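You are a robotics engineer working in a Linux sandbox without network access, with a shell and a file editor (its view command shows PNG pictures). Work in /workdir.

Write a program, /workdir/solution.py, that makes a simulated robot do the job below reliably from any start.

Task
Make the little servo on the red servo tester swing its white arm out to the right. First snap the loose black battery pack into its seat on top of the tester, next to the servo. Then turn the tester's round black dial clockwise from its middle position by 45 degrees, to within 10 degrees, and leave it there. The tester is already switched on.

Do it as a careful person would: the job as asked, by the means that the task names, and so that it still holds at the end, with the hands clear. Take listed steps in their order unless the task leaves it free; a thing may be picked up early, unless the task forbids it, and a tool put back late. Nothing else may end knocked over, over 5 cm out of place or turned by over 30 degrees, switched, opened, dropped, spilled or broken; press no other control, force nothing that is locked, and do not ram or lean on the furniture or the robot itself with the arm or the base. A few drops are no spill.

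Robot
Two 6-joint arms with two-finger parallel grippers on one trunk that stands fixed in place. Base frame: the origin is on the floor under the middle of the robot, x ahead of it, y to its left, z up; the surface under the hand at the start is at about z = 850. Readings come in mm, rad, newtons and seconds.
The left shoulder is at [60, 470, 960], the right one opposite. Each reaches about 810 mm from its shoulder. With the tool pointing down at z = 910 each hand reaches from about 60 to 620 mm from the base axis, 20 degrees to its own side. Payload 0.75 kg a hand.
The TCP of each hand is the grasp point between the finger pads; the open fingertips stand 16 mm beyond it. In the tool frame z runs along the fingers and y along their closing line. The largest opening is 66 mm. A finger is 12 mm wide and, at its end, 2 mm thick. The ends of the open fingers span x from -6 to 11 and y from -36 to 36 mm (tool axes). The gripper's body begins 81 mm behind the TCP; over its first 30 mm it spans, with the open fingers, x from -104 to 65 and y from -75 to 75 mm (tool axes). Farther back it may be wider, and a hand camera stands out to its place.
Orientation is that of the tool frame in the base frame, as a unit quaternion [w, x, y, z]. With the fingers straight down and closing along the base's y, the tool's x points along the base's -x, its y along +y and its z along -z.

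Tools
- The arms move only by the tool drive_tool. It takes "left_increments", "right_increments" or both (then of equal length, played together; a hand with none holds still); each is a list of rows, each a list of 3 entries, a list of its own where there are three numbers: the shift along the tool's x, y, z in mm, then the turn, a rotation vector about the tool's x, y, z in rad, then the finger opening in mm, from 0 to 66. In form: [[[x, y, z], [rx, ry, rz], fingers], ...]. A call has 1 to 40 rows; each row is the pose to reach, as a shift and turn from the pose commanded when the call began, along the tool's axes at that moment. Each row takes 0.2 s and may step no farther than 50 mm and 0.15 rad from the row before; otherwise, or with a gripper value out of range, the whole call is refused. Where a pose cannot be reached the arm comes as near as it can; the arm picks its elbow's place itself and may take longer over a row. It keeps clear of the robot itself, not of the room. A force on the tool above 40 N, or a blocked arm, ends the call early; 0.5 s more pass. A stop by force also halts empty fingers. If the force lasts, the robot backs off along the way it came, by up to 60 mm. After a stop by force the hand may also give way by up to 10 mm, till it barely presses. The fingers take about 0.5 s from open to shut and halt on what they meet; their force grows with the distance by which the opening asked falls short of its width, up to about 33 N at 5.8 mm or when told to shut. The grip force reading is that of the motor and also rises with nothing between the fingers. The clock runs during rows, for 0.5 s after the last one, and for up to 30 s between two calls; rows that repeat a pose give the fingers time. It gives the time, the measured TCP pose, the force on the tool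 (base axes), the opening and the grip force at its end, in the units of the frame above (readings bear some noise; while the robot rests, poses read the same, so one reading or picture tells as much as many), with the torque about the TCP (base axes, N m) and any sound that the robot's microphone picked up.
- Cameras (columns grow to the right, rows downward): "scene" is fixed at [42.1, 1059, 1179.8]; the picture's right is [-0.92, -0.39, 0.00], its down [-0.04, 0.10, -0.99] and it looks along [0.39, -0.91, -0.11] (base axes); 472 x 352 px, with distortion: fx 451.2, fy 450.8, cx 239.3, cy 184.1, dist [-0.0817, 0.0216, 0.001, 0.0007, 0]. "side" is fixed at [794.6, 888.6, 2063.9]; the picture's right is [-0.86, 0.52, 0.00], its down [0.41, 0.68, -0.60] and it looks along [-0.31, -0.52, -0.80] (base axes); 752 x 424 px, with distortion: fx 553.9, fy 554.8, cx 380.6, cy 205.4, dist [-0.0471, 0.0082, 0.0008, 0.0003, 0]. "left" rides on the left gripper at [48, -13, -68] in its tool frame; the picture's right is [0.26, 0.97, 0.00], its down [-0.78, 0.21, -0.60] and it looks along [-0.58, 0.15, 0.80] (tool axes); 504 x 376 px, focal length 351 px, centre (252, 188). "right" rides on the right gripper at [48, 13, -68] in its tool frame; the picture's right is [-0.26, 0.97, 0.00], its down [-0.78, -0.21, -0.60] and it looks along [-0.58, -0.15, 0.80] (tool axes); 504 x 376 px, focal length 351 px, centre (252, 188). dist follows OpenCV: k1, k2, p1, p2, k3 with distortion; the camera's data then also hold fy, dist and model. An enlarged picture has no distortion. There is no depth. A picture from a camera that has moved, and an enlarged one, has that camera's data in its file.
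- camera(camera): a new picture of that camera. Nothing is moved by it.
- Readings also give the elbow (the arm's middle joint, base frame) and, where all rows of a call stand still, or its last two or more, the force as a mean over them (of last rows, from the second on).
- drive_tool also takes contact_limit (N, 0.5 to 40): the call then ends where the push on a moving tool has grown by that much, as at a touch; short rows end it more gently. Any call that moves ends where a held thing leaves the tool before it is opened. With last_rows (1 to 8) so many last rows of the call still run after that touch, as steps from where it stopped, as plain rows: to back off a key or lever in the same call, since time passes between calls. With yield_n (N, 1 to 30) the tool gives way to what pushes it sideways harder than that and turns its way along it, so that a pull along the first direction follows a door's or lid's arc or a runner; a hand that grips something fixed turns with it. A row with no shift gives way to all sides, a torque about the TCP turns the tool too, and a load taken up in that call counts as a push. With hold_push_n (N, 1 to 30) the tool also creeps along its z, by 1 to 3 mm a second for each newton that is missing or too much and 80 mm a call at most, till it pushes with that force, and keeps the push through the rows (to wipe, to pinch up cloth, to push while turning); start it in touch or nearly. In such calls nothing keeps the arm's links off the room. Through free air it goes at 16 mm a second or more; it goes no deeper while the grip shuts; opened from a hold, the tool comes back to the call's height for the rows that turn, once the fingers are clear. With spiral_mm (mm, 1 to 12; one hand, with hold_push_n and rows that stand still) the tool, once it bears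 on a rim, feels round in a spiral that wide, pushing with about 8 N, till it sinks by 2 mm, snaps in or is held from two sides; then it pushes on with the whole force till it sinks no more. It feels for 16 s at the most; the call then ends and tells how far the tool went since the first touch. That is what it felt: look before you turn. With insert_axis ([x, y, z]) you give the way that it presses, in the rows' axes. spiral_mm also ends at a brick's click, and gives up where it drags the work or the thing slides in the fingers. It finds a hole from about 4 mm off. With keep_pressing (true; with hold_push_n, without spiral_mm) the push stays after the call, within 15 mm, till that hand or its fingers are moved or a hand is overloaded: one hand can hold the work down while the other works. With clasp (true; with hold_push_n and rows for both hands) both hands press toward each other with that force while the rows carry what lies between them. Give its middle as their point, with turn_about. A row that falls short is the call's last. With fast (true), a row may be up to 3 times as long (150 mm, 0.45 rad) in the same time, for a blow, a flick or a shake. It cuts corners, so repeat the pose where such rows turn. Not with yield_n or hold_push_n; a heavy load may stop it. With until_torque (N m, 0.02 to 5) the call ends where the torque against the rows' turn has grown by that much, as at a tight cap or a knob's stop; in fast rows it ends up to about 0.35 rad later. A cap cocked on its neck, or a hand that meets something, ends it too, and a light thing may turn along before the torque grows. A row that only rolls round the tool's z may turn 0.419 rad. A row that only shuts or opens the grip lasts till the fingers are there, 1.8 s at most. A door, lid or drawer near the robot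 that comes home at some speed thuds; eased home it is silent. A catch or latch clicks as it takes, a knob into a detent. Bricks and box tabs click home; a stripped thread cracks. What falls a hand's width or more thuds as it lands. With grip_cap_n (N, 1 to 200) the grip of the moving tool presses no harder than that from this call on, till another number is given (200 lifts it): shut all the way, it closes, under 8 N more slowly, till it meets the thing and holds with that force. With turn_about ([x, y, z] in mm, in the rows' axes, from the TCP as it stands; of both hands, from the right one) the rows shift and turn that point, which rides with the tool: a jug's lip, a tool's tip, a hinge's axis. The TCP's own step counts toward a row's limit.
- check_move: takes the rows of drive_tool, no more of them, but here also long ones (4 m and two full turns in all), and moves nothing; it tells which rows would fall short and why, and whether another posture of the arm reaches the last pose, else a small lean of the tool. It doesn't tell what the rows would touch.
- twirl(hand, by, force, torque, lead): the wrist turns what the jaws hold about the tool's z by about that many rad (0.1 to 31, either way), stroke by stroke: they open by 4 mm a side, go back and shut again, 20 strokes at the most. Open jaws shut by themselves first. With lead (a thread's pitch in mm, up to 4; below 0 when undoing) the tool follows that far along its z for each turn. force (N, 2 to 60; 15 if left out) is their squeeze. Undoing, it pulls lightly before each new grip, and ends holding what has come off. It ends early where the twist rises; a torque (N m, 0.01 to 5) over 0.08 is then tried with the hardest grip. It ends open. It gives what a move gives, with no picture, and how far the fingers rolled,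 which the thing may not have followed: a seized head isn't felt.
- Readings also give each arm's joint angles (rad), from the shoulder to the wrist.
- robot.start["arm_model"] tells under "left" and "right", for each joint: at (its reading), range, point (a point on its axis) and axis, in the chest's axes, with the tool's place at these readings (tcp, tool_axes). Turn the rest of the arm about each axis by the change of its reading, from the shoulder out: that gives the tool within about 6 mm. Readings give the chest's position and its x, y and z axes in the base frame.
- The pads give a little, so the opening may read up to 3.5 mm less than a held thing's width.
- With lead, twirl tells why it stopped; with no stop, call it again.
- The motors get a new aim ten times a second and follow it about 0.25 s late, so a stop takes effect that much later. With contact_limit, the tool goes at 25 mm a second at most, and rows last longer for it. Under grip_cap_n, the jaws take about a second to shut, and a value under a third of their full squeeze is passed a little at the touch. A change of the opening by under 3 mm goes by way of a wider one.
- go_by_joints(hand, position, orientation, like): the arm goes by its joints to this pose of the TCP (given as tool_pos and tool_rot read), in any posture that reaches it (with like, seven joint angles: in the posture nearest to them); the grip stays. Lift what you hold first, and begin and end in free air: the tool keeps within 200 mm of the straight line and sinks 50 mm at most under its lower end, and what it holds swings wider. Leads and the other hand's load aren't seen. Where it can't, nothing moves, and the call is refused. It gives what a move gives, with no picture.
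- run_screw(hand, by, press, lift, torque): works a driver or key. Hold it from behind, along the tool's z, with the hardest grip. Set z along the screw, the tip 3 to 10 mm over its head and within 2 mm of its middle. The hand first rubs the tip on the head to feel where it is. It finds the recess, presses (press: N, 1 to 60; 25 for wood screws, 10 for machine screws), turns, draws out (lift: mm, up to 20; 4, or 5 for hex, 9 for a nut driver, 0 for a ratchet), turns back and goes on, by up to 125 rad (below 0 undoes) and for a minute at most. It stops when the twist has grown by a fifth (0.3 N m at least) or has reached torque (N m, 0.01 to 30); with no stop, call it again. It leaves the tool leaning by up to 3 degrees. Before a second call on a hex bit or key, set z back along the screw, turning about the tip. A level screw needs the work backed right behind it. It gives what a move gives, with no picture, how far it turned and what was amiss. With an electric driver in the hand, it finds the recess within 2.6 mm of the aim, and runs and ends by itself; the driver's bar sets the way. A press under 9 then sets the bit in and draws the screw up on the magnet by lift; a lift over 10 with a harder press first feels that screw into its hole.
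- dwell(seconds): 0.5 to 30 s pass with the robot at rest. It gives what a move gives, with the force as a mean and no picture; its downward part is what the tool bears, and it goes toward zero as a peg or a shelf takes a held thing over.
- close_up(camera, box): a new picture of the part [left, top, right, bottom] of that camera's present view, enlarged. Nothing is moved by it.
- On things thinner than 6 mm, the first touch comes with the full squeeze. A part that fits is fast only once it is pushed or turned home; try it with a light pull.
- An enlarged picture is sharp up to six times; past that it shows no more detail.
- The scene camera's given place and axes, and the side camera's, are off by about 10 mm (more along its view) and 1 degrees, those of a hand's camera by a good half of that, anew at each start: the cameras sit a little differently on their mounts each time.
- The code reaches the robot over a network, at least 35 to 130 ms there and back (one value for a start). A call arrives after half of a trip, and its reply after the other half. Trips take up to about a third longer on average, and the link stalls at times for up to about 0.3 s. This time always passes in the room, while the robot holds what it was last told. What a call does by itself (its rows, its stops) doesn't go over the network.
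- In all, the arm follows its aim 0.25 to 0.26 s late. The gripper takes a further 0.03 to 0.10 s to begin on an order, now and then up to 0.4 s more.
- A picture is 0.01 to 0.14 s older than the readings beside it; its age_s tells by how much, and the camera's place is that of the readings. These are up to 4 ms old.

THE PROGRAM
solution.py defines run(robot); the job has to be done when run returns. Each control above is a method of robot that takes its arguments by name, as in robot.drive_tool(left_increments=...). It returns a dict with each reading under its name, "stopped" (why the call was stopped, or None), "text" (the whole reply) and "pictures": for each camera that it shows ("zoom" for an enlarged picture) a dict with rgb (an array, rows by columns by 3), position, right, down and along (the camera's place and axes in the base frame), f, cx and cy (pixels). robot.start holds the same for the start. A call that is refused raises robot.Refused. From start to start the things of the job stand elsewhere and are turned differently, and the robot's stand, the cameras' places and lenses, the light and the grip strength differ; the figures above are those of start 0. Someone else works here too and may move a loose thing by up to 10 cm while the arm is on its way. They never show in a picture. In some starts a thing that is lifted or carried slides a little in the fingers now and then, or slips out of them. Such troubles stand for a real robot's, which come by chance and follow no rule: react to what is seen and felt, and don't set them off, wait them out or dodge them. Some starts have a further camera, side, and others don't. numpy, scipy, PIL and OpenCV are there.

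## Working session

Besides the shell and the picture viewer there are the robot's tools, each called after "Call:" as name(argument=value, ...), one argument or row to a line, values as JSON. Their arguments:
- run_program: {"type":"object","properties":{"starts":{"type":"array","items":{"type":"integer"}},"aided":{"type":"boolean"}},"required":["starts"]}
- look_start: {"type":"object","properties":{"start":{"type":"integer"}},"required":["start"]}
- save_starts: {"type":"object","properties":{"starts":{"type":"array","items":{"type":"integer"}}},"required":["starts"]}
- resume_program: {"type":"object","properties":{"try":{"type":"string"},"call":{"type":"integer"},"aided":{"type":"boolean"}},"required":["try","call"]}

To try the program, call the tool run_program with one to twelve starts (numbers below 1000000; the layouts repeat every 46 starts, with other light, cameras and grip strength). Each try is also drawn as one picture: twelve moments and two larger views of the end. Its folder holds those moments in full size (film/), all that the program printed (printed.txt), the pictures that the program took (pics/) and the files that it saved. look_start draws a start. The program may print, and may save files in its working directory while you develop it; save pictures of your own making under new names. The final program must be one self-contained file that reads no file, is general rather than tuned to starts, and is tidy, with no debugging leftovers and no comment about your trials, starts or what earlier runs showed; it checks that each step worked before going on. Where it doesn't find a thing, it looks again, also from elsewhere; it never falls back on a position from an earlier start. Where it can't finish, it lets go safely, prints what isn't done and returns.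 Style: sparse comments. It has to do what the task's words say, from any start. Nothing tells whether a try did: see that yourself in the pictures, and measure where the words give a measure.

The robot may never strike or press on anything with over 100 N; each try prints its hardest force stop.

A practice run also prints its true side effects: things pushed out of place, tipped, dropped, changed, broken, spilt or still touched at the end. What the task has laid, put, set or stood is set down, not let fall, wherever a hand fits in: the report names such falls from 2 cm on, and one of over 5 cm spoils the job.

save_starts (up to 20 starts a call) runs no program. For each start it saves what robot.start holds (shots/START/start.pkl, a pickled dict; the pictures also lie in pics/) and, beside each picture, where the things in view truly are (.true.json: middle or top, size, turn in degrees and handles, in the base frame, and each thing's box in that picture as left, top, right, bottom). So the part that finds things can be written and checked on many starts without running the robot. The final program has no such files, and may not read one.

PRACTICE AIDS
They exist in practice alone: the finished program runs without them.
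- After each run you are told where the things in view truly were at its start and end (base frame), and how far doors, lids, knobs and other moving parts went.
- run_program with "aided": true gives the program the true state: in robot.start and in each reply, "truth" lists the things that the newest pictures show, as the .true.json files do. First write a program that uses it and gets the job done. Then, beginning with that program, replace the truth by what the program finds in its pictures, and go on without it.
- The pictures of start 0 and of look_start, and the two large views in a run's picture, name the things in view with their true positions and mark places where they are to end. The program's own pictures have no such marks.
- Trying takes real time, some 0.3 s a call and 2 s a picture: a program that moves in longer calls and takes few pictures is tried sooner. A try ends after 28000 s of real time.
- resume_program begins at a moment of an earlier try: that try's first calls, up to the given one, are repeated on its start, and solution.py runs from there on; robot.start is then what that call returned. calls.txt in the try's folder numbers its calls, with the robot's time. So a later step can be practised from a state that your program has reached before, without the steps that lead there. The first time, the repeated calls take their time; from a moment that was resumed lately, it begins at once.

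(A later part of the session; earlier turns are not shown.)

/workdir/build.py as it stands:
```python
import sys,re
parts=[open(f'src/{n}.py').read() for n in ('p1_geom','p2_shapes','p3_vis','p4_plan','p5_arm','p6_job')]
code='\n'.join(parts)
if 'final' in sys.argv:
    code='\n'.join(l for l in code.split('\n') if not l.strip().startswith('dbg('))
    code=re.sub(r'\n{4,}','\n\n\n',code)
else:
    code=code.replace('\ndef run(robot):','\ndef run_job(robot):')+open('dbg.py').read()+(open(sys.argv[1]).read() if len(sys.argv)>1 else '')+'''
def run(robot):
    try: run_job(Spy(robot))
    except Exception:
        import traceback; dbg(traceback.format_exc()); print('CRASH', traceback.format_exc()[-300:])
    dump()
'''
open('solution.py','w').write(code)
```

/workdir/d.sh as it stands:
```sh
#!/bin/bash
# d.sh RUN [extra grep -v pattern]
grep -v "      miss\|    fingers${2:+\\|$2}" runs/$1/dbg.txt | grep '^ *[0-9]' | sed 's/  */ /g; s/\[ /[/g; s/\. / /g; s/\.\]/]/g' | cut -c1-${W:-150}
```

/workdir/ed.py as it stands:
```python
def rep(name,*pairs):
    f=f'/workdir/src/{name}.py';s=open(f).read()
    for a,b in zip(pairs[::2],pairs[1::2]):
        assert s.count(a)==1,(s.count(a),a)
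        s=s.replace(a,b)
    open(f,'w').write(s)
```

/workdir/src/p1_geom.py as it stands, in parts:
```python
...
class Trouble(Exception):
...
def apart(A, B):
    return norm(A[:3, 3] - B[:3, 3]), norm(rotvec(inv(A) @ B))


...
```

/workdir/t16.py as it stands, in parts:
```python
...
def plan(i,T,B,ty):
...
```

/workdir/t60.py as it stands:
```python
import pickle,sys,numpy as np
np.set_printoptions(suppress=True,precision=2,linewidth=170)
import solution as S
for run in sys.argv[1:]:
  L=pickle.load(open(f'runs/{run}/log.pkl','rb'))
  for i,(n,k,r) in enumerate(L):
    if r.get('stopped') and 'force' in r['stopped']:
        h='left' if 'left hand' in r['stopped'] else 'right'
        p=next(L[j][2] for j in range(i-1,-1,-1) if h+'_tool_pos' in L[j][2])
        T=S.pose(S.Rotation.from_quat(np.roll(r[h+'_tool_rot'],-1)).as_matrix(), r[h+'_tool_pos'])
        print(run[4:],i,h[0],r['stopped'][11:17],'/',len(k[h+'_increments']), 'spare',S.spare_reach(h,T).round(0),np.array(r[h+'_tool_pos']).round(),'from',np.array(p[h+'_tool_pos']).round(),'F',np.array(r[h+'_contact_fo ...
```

Call:
run_program(
  starts=[426,431,45],
)

```text
start 426: the program ran to its end; ended at 538 s after 231 calls; force stops 13, the hardest at 40 N; side effects: none; picture: runs/040_start426/film.png
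truly, at the start (base frame, mm): servo tester middle [633.0, -85.0, 884.0], turned 40.0 degrees; servo angle dial middle [619.0, -128.0, 889.0], turned to -0.0 degrees (shut -90.0, open 90.0); battery pack middle [450.0, -250.0, 865.0], turned -90.0 degrees; jumper wire middle [506.0, 28.0, 852.0], turned 50.0 degrees; jumper wire middle [528.0, 152.0, 852.0], turned -55.0 degrees; servo horn middle [590.0, -77.0, 921.0], turned to -0.0 degrees (shut -92.0, open 92.0); practice board middle [570.0, 90.0, 858.0], turned -86.0 degrees; flux brush middle [538.0, 225.0, 866.0], turned -32.0 degrees; jumper wire middle [569.0, 179.0, 852.0], turned -15.0 degrees; alcohol dispenser dish middle [550.0, 300.0, 950.0], slid to -0.0 (shut 0.0, open 7.0); three-way terminal block middle [628.0, 115.0, 857.0], turned -62.0 degrees; servo tester switch middle [656.0, -102.0, 882.0], turned to 12.0 degrees (shut -12.0, open 12.0); alcohol dispenser middle [550.0, 300.0, 894.0], turned -90.0 degrees; sweep button middle [683.0, -79.0, 883.0], slid to -0.0 (shut 0.0, open 3.0)
truly, at the end (base frame, mm): servo tester middle [625.0, -76.0, 884.0], turned 42.0 degrees; servo angle dial middle [613.0, -120.0, 889.0], turned to 48.7 degrees (shut -90.0, open 90.0); alcohol dispenser dish middle [550.0, 300.0, 950.0], slid to -0.0 (shut 0.0, open 7.0); vise crank middle [540.0, 533.0, 886.0], turned to 0.0 degrees (shut 0.0, open 3960.0); alcohol dispenser middle [550.0, 300.0, 894.0], turned -90.0 degrees; scrap cup middle [550.0, 670.0, 880.0], turned -90.0 degrees; vise jaw middle [630.0, 535.0, 885.0], slid to 0.0 (shut 0.0, open 44.0); flux brush middle [538.0, 225.0, 866.0], turned -32.0 degrees
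truly, parts that move: servo angle dial turns from -90 (shut) to 90 (open) degrees: -0 at the start, -0 to 48.7 on the way, 48.7 at the end; servo horn turns from -92 (shut) to 92 (open) degrees: -0 at the start, -0 to 48.4 on the way, 48.4 at the end; alcohol dispenser dish slides from 0 (shut) to 7 (open) mm: -0 at the start, -0 to -0 on the way, -0 at the end; servo tester switch turns from -12 (shut) to 12 (open) degrees: 12 at the start, 12 to 12 on the way, 12 at the end; sweep button slides from 0 (shut) to 3 (open) mm: -0 at the start, -0 to -0 on the way, -0 at the end; vise crank turns from 0 (shut) to 3960 (open) degrees: 0 at the start, 0 to 0 on the way, 0 at the end; vise jaw slides from 0 (shut) to 44 (open) mm: 0 at the start, 0 to 0 on the way, 0 at the end; relays drawer slides from 0 (shut) to 118 (open) mm: 0 at the start, 0 to 0 on the way, 0 at the end
Setback: the pack slipped out of the fingers
Setback: stopped in row 5 (left hand): the force on the tool passed its limit a
Done.

start 431: the program ran to its end; ended at 267 s after 106 calls; force stops 5, the hardest at 40 N; side effects: none; picture: runs/040_start431/film.png
truly, at the start (base frame, mm): servo tester middle [651.0, 163.0, 884.0], turned -8.0 degrees; servo angle dial middle [610.0, 144.0, 889.0], turned to -0.0 degrees (shut -90.0, open 90.0); battery pack middle [450.0, 0.0, 865.0], turned -90.0 degrees; jumper wire middle [506.0, 278.0, 852.0], turned 50.0 degrees; servo horn middle [628.0, 200.0, 921.0], turned to -0.0 degrees (shut -92.0, open 92.0); practice board middle [570.0, 340.0, 858.0], turned -86.0 degrees; jumper wire middle [529.0, 401.0, 852.0], turned -55.0 degrees; servo tester switch middle [653.0, 134.0, 882.0], turned to 12.0 degrees (shut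 -12.0, open 12.0)
truly, at the end (base frame, mm): servo tester middle [635.0, 172.0, 884.0], turned -7.0 degrees; servo angle dial middle [594.0, 152.0, 889.0], turned to 47.5 degrees (shut -90.0, open 90.0); flux brush middle [538.0, 475.0, 866.0], turned -32.0 degrees; jumper wire middle [529.0, 401.0, 852.0], turned -55.0 degrees; jumper wire middle [506.0, 278.0, 852.0], turned 50.0 degrees; practice board middle [570.0, 340.0, 858.0], turned -86.0 degrees
truly, parts that move: servo angle dial turns from -90 (shut) to 90 (open) degrees: -0 at the start, -0 to 47.5 on the way, 47.5 at the end; servo horn turns from -92 (shut) to 92 (open) degrees: -0 at the start, -0 to 47.1 on the way, 47.1 at the end; servo tester switch turns from -12 (shut) to 12 (open) degrees: 12 at the start, 12 to 12 on the way, 12 at the end; alcohol dispenser dish slides from 0 (shut) to 7 (open) mm: -0 at the start, -0 to -0 on the way, -0 at the end; sweep button slides from 0 (shut) to 3 (open) mm: -0 at the start, -0 to -0 on the way, -0 at the end; fifth-lowest-row far-left drawer slides from 0 (shut) to 118 (open) mm: 0 at the start, 0 to 0 on the way, 0 at the end; fourth-lowest-row far-left drawer slides from 0 (shut) to 118 (open) mm: 0 at the start, 0 to 0 on the way, 0 at the end; soldering station switch turns from -12 (shut) to 12 (open) degrees: -12 at the start, -12 to -12 on the way, -12 at the end
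Setback: stopped in row 7 (left hand): the force on the tool passed its limit a
Done.

start 45: the program ran to its end; ended at 195 s after 99 calls; force stops 2, the hardest at 40 N; side effects: none; picture: runs/040_start45/film.png
truly, at the start (base frame, mm): servo tester middle [506.0, -102.0, 884.0], turned 178.0 degrees; servo angle dial middle [545.0, -79.0, 889.0], turned to -0.0 degrees (shut -90.0, open 90.0); battery pack middle [450.0, -200.0, 865.0], turned -90.0 degrees; servo horn middle [533.0, -136.0, 921.0], turned to -0.0 degrees (shut -92.0, open 92.0); sweep button middle [465.0, -73.0, 883.0], slid to -0.0 (shut 0.0, open 3.0); jumper wire middle [506.0, 78.0, 852.0], turned 50.0 degrees; servo tester switch middle [501.0, -74.0, 882.0], turned to 12.0 degrees (shut -12.0, open 12.0); jumper wire middle [529.0, 201.0, 852.0], turned -55.0 degrees; practice board middle [570.0, 140.0, 858.0], turned -86.0 degrees; flux brush middle [538.0, 275.0, 866.0], turned -32.0 degrees; jumper wire middle [569.0, 229.0, 852.0], turned -15.0 degrees; alcohol dispenser dish middle [550.0, 350.0, 950.0], slid to -0.0 (shut 0.0, open 7.0); three-way terminal block middle [628.0, 165.0, 857.0], turned -62.0 degrees; alcohol dispenser middle [550.0, 350.0, 894.0], turned -90.0 degrees
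truly, at the end (base frame, mm): servo tester middle [507.0, -101.0, 884.0], turned 179.0 degrees; servo angle dial middle [545.0, -78.0, 889.0], turned to 46.7 degrees (shut -90.0, open 90.0); alcohol dispenser dish middle [550.0, 350.0, 950.0], slid to -0.0 (shut 0.0, open 7.0); alcohol dispenser middle [550.0, 350.0, 894.0], turned -90.0 degrees; vise crank middle [540.0, 583.0, 886.0], turned to 0.0 degrees (shut 0.0, open 3960.0); printed block middle [555.0, 472.0, 863.0], turned -66.0 degrees; flux brush middle [538.0, 275.0, 866.0], turned -32.0 degrees; battery pack middle [469.0, -127.0, 896.0], turned 178.0 degrees; vise jaw middle [630.0, 585.0, 885.0], slid to 0.0 (shut 0.0, open 44.0)
truly, parts that move: servo angle dial turns from -90 (shut) to 90 (open) degrees: -0 at the start, -0 to 46.7 on the way, 46.7 at the end; servo horn turns from -92 (shut) to 92 (open) degrees: -0 at the start, -0 to 46.5 on the way, 46.5 at the end; sweep button slides from 0 (shut) to 3 (open) mm: -0 at the start, -0 to -0 on the way, -0 at the end; servo tester switch turns from -12 (shut) to 12 (open) degrees: 12 at the start, 12 to 12 on the way, 12 at the end; alcohol dispenser dish slides from 0 (shut) to 7 (open) mm: -0 at the start, -0 to -0 on the way, -0 at the end; vise crank turns from 0 (shut) to 3960 (open) degrees: 0 at the start, 0 to 0 on the way, 0 at the end; vise jaw slides from 0 (shut) to 44 (open) mm: 0 at the start, 0 to 0 on the way, 0 at the end; relays drawer slides from 0 (shut) to 118 (open) mm: 0 at the start, 0 to 0 on the way, 0 at the end
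Setback: stopped in row 4 (right hand): the force on the tool passed its limit 
Done.
```

```bash
cd /workdir; python3 t60.py 040_start426 040_start431 040_start45; W=110 ./d.sh 040_start426 "boxes\| label \|no tester\| tester \[\|tester at\|mark\|dragged" | sed -n '/SEAT/,/snap/p' | head -60
```

```text
start426 71 l row 6  / 40 spare 15.0 [ 356. -145.  925.] from [ 344. -154.  883.] F [ 4. -5.  2.] q [1.02 0.92 0.7  0.44 0.98 2.27]
start426 116 l row 3  / 7 spare 7.0 [596.   5. 904.] from [596.   4. 901.] F [-16.  14.  -2.] q [ 0.73  1.02  0.57 -0.09  0.89 -2.95]
start426 118 l row 3  / 7 spare 7.0 [595.   5. 907.] from [596.   5. 905.] F [-16.  12.  -3.] q [ 0.73  1.01  0.58 -0.09  0.89 -2.95]
start426 120 l row 5  / 7 spare 8.0 [594.   6. 921.] from [595.   6. 908.] F [-29.  26.  -4.] q [ 0.73  0.98  0.59 -0.08  0.9  -2.95]
start426 122 l row 3  / 40 spare 10.0 [591.   8. 927.] from [594.   6. 922.] F [-30.  26.  -6.] q [ 0.73  0.96  0.62 -0.08  0.9  -2.95]
start426 124 l row 3  / 40 spare 11.0 [589.  10. 932.] from [592.   8. 928.] F [-28.  26.  -7.] q [ 0.73  0.94  0.64 -0.08  0.9  -2.95]
start426 126 l row 3  / 40 spare 14.0 [585.  13. 937.] from [589.  10. 932.] F [-27.  26.  -6.] q [ 0.73  0.9   0.69 -0.08  0.89 -2.96]
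start426 128 l row 3  / 40 spare 18.0 [581.  17. 944.] from [586.  13. 937.] F [-27.  25.  -7.] q [ 0.73  0.86  0.74 -0.08  0.88 -2.96]
start426 130 l row 3  / 40 spare 21.0 [577.  21. 954.] from [581.  17. 944.] F [-27.  24.  -6.] q [ 0.73  0.83  0.77 -0.08  0.87 -2.95]
start426 175 l row 4  / 5 spare 5.0 [589.   5. 919.] from [590.   5. 924.] F [-20.  21.  -7.] q [ 0.78  1.01  0.54 -0.24  0.97 -2.83]
start426 177 l row 5  / 5 spare 6.0 [588.   6. 913.] from [589.   5. 920.] F [-20.  20.  -7.] q [ 0.78  1.01  0.56 -0.24  0.95 -2.83]
start426 183 l row 5  / 12 spare 9.0 [582.  11. 928.] from [588.   6. 909.] F [-26.  26.  -4.] q [ 0.78  0.96  0.61 -0.24  0.97 -2.83]
start426 187 l row 2  / 40 spare 14.0 [565.  17. 972.] from [567.  16. 966.] F [-24.  23.  -7.] q [ 0.79  0.84  0.68 -0.24  1.01 -2.83]
start431 42 l row 3  / 10 spare 15.0 [662. 199. 918.] from [666. 198. 912.] F [-32.  16.  -5.] q [ 0.47  0.9   0.69 -0.19  1.1  -2.77]
start431 59 l row 5  / 5 spare 3.0 [669. 198. 917.] from [672. 198. 932.] F [-23.  11.  -7.] q [ 0.46  1.    0.49 -0.16  1.22 -2.79]
start431 65 l row 7  / 12 spare 6.0 [655. 203. 945.] from [672. 198. 918.] F [-28.  15.  -6.] q [ 0.47  0.92  0.55 -0.16  1.27 -2.81]
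start431 67 l row 6  / 12 spare 7.0 [651. 204. 960.] from [656. 203. 947.] F [-29.  14.  -8.] q [ 0.47  0.88  0.57 -0.16  1.28 -2.81]
start431 69 l row 7  / 12 spare 9.0 [647. 203. 968.] from [650. 204. 961.] F [-4.  3. -1.] q [ 0.48  0.85  0.61 -0.16  1.27 -2.81]
start45 51 r row 4  / 13 spare 12.0 [542. -82. 905.] from [544. -82. 902.] F [-32. -22.  -8.] q [0.62 0.91 0.65 0.17 1.36 2.3 ]
start45 57 r row 2  / 14 spare 12.0 [533. -99. 979.] from [535. -97. 970.] F [-28. -20.  -9.] q [0.61 0.78 0.66 0.17 1.45 2.3 ]
 51 120.6 SEAT ('left', 43) 2.3
 55 137.8 close left 80 43 2.3 jump [2 -6 -2.1] r[1.6 3.1 1.2] q [0.76 0.72 0.93 -0.15 0.78 -2.93]
 57 141.0 close left 40 43 3.0 jump [-1.3 -0.6 -0.5] r[0.5 -0.3 -0.1] q [0.73 0.85 0.81 -0.08 0.78 -2.94]
 59 143.8 close left 15 43 3.2 jump [-0.3 0.4 0.1] r[-0.3 0.3 0 ] q [0.73 0.93 0.74 -0.08 0.78 -2.94]
 63 158.4 close left 80 43 0.6 jump [6.5 0.1 -2.6] r[3.7 1.3 -0.4] q [1 0.74 1.01 0.58 0.82 2.31]
 65 160.9 close left 30 43 1.2 jump [-0.2 -1.4 0.9] r[-0.2 0.1 0.1] q [1.02 0.9 0.84 0.52 0.88 2.38]
 68 165.7 gripped 43.3 32.9 off [-0.3 -1.6 1.6] r[-0.3 -0.1 0.1]
 70 167.5 held moved [-1.2 -1.9 1.2] r[-0.7 0.4 0.1]
 71 170.1 # drive_tool ['stopped in row 6 (left hand): the force on the tool passed its limit at 40 N (the rea
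 73 173.3 # drive_tool ['stopped in row 9 (left hand): the held thing left the tool; the commanded pose is now
 74 174.1 TROUBLE Trouble('the pack slipped out of the fingers')
 74 174.1 None
 90 212.7 pack at [298.2 -179.9 865 ] r[0 0 16.7] up
 90 212.7 SEAT ('left', 43) 3.4
 94 229.6 close left 80 43 3.7 jump [1.5 -11 -3.1] r[-0 0.1 0.9] q [0.73 0.71 0.93 -0.07 0.8 -2.96]
 96 232.8 close left 40 43 4.5 jump [-1.2 0.1 -0.4] r[0.2 -0.2 0 ] q [0.73 0.85 0.81 -0.07 0.78 -2.95]
 98 235.7 close left 15 43 4.5 jump [-0.4 -0.1 0.1] r[-0 0.2 0 ] q [0.73 0.93 0.75 -0.07 0.78 -2.95]
102 250.8 close left 80 43 1.8 jump [6.4 -2.9 -4.1] r[3.5 0.6 0.7] q [1.17 0.66 1.13 0.21 0.61 2.93]
104 253.2 close left 30 43 1.4 jump [-1.2 -1.4 1 ] r[-0.5 0.2 0.1] q [1.17 0.83 0.97 0.18 0.67 2.97]
107 257.8 gripped 43.5 33.1 off [0.2 -2.1 0.3] r[-0 0.2 0 ]
109 259.6 held moved [-0.8 -1.4 0.9] r[-0.5 0.1 0.3]
112 276.9 held moved [-0 0.1 -2.4] r[-1.4 1.3 -0.3]
112 276.9 past the pack [-0.4 -0.1 0 ] r[-0 0 -0.1] 0.67 33
115 283.9 peck [0 0] [0.2 -1.4 9.1] r[-0.4 -0.1 -0 ] -> [0.7 -2.3 3.3] r[-0.2 -0.1 0 ] False
116 285.0 # drive_tool ['stopped in row 3 (left hand): the force on the tool passed its limit at 40 N (the rea
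118 286.9 # drive_tool ['stopped in row 3 (left hand): the force on the tool passed its limit at 40 N (the rea
120 289.2 # drive_tool ['stopped in row 5 (left hand): the force on the tool passed its limit at 40 N (the rea
121 290.0 TROUBLE OutOfReach('stopped in row 5 (left hand): the force on the tool passed its limit at 40 N (th
121 290.0 None
122 292.1 # drive_tool ['stopped in row 3 (left hand): the force on the tool passed its limit at 40 N (the rea
124 294.9 # drive_tool ['stopped in row 3 (left hand): the force on the tool passed its limit at 40 N (the rea
126 297.7 # drive_tool ['stopped in row 3 (left hand): the force on the tool passed its limit at 40 N (the rea
128 300.6 # drive_tool ['stopped in row 3 (left hand): the force on the tool passed its limit at 40 N (the rea
130 303.5 # drive_tool ['stopped in row 3 (left hand): the force on the tool passed its limit at 40 N (the rea
134 320.2 held moved [-0 -0.5 -5.4] r[-4.1 0.8 -0.1]
136 325.6 set down [0.4 -0.1 -0.2] r[0.1 -0.4 0.5]
151 363.6 pack at [298.9 -178.9 865 ] r[0 0 16.6] up
151 363.6 SEAT ('left', 43) 3.7
155 380.8 close left 80 43 4.1 jump [2.3 -6.9 -3 ] r[-0.1 0.2 1 ] q [0.73 0.73 0.89 -0.05 0.81 -2.97]
157 383.7 close left 40 43 4.4 jump [-1.1 -0.5 -0.3] r[-0.2 0.3 0 ] q [0.73 0.85 0.81 -0.07 0.78 -2.94]
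159 387.2 close left 15 43 4.4 jump [-0.3 0.1 -0.2] r[0.3 -0.4 0.1] q [0.73 0.92 0.75 -0.07 0.77 -2.95]
163 402.7 close left 80 43 1.7 jump [5.9 -2.9 -4.1] r[3.3 0.5 0.5] q [1.17 0.66 1.14 0.21 0.62 2.93]
165 405.0 close left 30 43 1.4 jump [-1 -1.7 1.1] r[-0.3 0.3 0 ] q [1.17 0.82 0.99 0.19 0.66 2.95]
168 410.3 gripped 43.2 32.5 off [-0.3 -2.3 -0.1] r[-0.2 -0.4 -0.1]
170 412.1 held moved [-1.3 -1.3 0.8] r[-0.3 0.1 -0 ]
173 428.8 held moved [-0.5 -5 -13.1] r[-1.3 5.8 -4.1]
173 428.8 past the pack [-1.1 0.5 0 ] r[-0 0 -0] 0.8 69
175 432.7 # drive_tool ['stopped in row 4 (left hand): the force on the tool passed its limit at 40 N (the rea
177 434.9 # drive_tool ['stopped in row 5 (left hand): the force on the tool passed its limit at 40 N (the rea
180 440.5 # drive_tool ['heard: snap']
```

```bash
cd /workdir; cat > /tmp/e2.py <<'E'
import sys; sys.path.insert(0,'/workdir')
from ed import rep
rep('p5_arm',
'''        for again in (True, True, False):
            if self.held is not None and self.link.snapped:
                return
            qs = np.vstack([self.q, plan()])
''','''        for attempt in range(8):
            if self.held is not None and self.link.snapped:
                return
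            qs, before = np.vstack([self.q, plan()]), self.tool
''',
'''                if not (stretched and free and again):
''','''                gaining = attempt < 2 or attempt < 7 and apart(before, self.tool)[0] > 2.5
                if not (stretched and free and gaining):
''',
'''                if not again:
                    raise Trouble(f"the {self.hand} arm fell short")''','''                if attempt > 1:
                    raise Trouble(f"the {self.hand} arm fell short")''')
rep('p6_job',
'''            job.margin = 0 if isinstance(trouble, NoPlan) else min(job.margin + 5 * isinstance(trouble, OutOfReach), 25)
''','''            job.adapt_margin(trouble)
''',
'''    def let_go(self):
''','''    def adapt_margin(self, trouble):
        """The margin is the reach that plans keep in hand."""
        if isinstance(trouble, NoPlan):
            self.margin = 0
        elif isinstance(trouble, OutOfReach):
            self.margin = min(max(self.margin + 5, self.arm.spare), 25)

    def let_go(self):
''')
E
python3 /tmp/e2.py; python3 build.py; tail -32 src/p6_job.py
```

```text
                if arm.held is not None and not self.link.snapped:
                    self.set_down(*self.way_back if back else (arm.tool, self.level_under(arm.tool)))
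        if self.way_back:
            self.pack = shift(*arm.tool[:2, 3], self.level_under(arm.tool) + PACK_BOX[5])
            self.way_back, self.may_be_tipped = None, True
        with suppress(Trouble):
            if arm.opening < OPEN or arm.tool[2, 3] < TESTER_TOP + 70:
                arm.release(np.clip(arm.width + 14, DIAL_OPENING, OPEN))


def run(robot):
    job, setbacks = Job(robot), []
    job.park()
    for _ in range(50):
        try:
            job.survey()
            if not job.undone():
                break
            job.step()
        except (Trouble, ValueError, cv2.error) as trouble:
            dbg("TROUBLE", repr(trouble))
            dbg(print("Setback:", str(trouble)[:70]))
            setbacks.append(trouble)
            job.adapt_margin(trouble)
            job.let_go()
            if len(setbacks) > 20:
                break
    job.park()
    if job.undone():
        print("Not done:", "; ".join(job.undone()), *[f"({trouble})" for trouble in setbacks[-1:]])
    else:
        print("Done.")
```

Call:
run_program(
  starts=[426,431],
)

```text
start 426: the program ran to its end; ended at 287 s after 128 calls; force stops 3, the hardest at 40 N; side effects: none; picture: runs/041_start426/film.png
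truly, at the start (base frame, mm): servo tester middle [633.0, -85.0, 884.0], turned 40.0 degrees; servo angle dial middle [619.0, -128.0, 889.0], turned to -0.0 degrees (shut -90.0, open 90.0); battery pack middle [450.0, -250.0, 865.0], turned -90.0 degrees; jumper wire middle [506.0, 28.0, 852.0], turned 50.0 degrees; jumper wire middle [528.0, 152.0, 852.0], turned -55.0 degrees; servo horn middle [590.0, -77.0, 921.0], turned to -0.0 degrees (shut -92.0, open 92.0); practice board middle [570.0, 90.0, 858.0], turned -86.0 degrees; flux brush middle [538.0, 225.0, 866.0], turned -32.0 degrees; jumper wire middle [569.0, 179.0, 852.0], turned -15.0 degrees; alcohol dispenser dish middle [550.0, 300.0, 950.0], slid to -0.0 (shut 0.0, open 7.0); three-way terminal block middle [628.0, 115.0, 857.0], turned -62.0 degrees; servo tester switch middle [656.0, -102.0, 882.0], turned to 12.0 degrees (shut -12.0, open 12.0); alcohol dispenser middle [550.0, 300.0, 894.0], turned -90.0 degrees; sweep button middle [683.0, -79.0, 883.0], slid to -0.0 (shut 0.0, open 3.0)
truly, at the end (base frame, mm): servo tester middle [626.0, -77.0, 884.0], turned 42.0 degrees; servo angle dial middle [614.0, -120.0, 889.0], turned to 47.1 degrees (shut -90.0, open 90.0); alcohol dispenser dish middle [550.0, 300.0, 950.0], slid to -0.0 (shut 0.0, open 7.0); vise crank middle [540.0, 533.0, 886.0], turned to 0.0 degrees (shut 0.0, open 3960.0); alcohol dispenser middle [550.0, 300.0, 894.0], turned -90.0 degrees; scrap cup middle [550.0, 670.0, 880.0], turned -90.0 degrees; flux brush middle [538.0, 225.0, 866.0], turned -32.0 degrees; vise jaw middle [630.0, 535.0, 885.0], slid to 0.0 (shut 0.0, open 44.0)
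truly, parts that move: servo angle dial turns from -90 (shut) to 90 (open) degrees: -0 at the start, -0 to 47.1 on the way, 47.1 at the end; servo horn turns from -92 (shut) to 92 (open) degrees: -0 at the start, -0 to 47 on the way, 47 at the end; alcohol dispenser dish slides from 0 (shut) to 7 (open) mm: -0 at the start, -0 to -0 on the way, -0 at the end; servo tester switch turns from -12 (shut) to 12 (open) degrees: 12 at the start, 12 to 12 on the way, 12 at the end; sweep button slides from 0 (shut) to 3 (open) mm: -0 at the start, -0 to -0 on the way, -0 at the end; vise crank turns from 0 (shut) to 3960 (open) degrees: 0 at the start, 0 to 0 on the way, 0 at the end; vise jaw slides from 0 (shut) to 44 (open) mm: 0 at the start, 0 to 0 on the way, 0 at the end; fifth-lowest-row far-left drawer slides from 0 (shut) to 118 (open) mm: 0 at the start, 0 to 0 on the way, 0 at the end
Done.

start 431: the program ran to its end; ended at 255 s after 99 calls; force stops 2, the hardest at 40 N; side effects: none; picture: runs/041_start431/film.png
truly, at the start (base frame, mm): servo tester middle [651.0, 163.0, 884.0], turned -8.0 degrees; servo angle dial middle [610.0, 144.0, 889.0], turned to -0.0 degrees (shut -90.0, open 90.0); battery pack middle [450.0, 0.0, 865.0], turned -90.0 degrees; jumper wire middle [506.0, 278.0, 852.0], turned 50.0 degrees; servo horn middle [628.0, 200.0, 921.0], turned to -0.0 degrees (shut -92.0, open 92.0); practice board middle [570.0, 340.0, 858.0], turned -86.0 degrees; jumper wire middle [529.0, 401.0, 852.0], turned -55.0 degrees; servo tester switch middle [653.0, 134.0, 882.0], turned to 12.0 degrees (shut -12.0, open 12.0)
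truly, at the end (base frame, mm): servo tester middle [629.0, 174.0, 884.0], turned -8.0 degrees; servo angle dial middle [588.0, 156.0, 889.0], turned to 44.2 degrees (shut -90.0, open 90.0); flux brush middle [538.0, 475.0, 866.0], turned -32.0 degrees; jumper wire middle [529.0, 401.0, 852.0], turned -55.0 degrees; jumper wire middle [506.0, 278.0, 852.0], turned 50.0 degrees; practice board middle [570.0, 340.0, 858.0], turned -86.0 degrees
truly, parts that move: servo angle dial turns from -90 (shut) to 90 (open) degrees: -0 at the start, -0.4 to 44.2 on the way, 44.2 at the end; servo horn turns from -92 (shut) to 92 (open) degrees: -0 at the start, -0 to 43.8 on the way, 43.8 at the end; servo tester switch turns from -12 (shut) to 12 (open) degrees: 12 at the start, 12 to 12 on the way, 12 at the end; alcohol dispenser dish slides from 0 (shut) to 7 (open) mm: -0 at the start, -0 to -0 on the way, -0 at the end; sweep button slides from 0 (shut) to 3 (open) mm: -0 at the start, -0 to -0 on the way, -0 at the end; fifth-lowest-row far-left drawer slides from 0 (shut) to 118 (open) mm: 0 at the start, 0 to 0 on the way, 0 at the end; fourth-lowest-row far-left drawer slides from 0 (shut) to 118 (open) mm: 0 at the start, 0 to 0 on the way, 0 at the end; soldering station switch turns from -12 (shut) to 12 (open) degrees: -12 at the start, -12 to -12 on the way, -12 at the end
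Done.
```

```bash
cd /workdir; rm -rf old/src_042; cp -r src old/src_042
```

```text
(no output)
```

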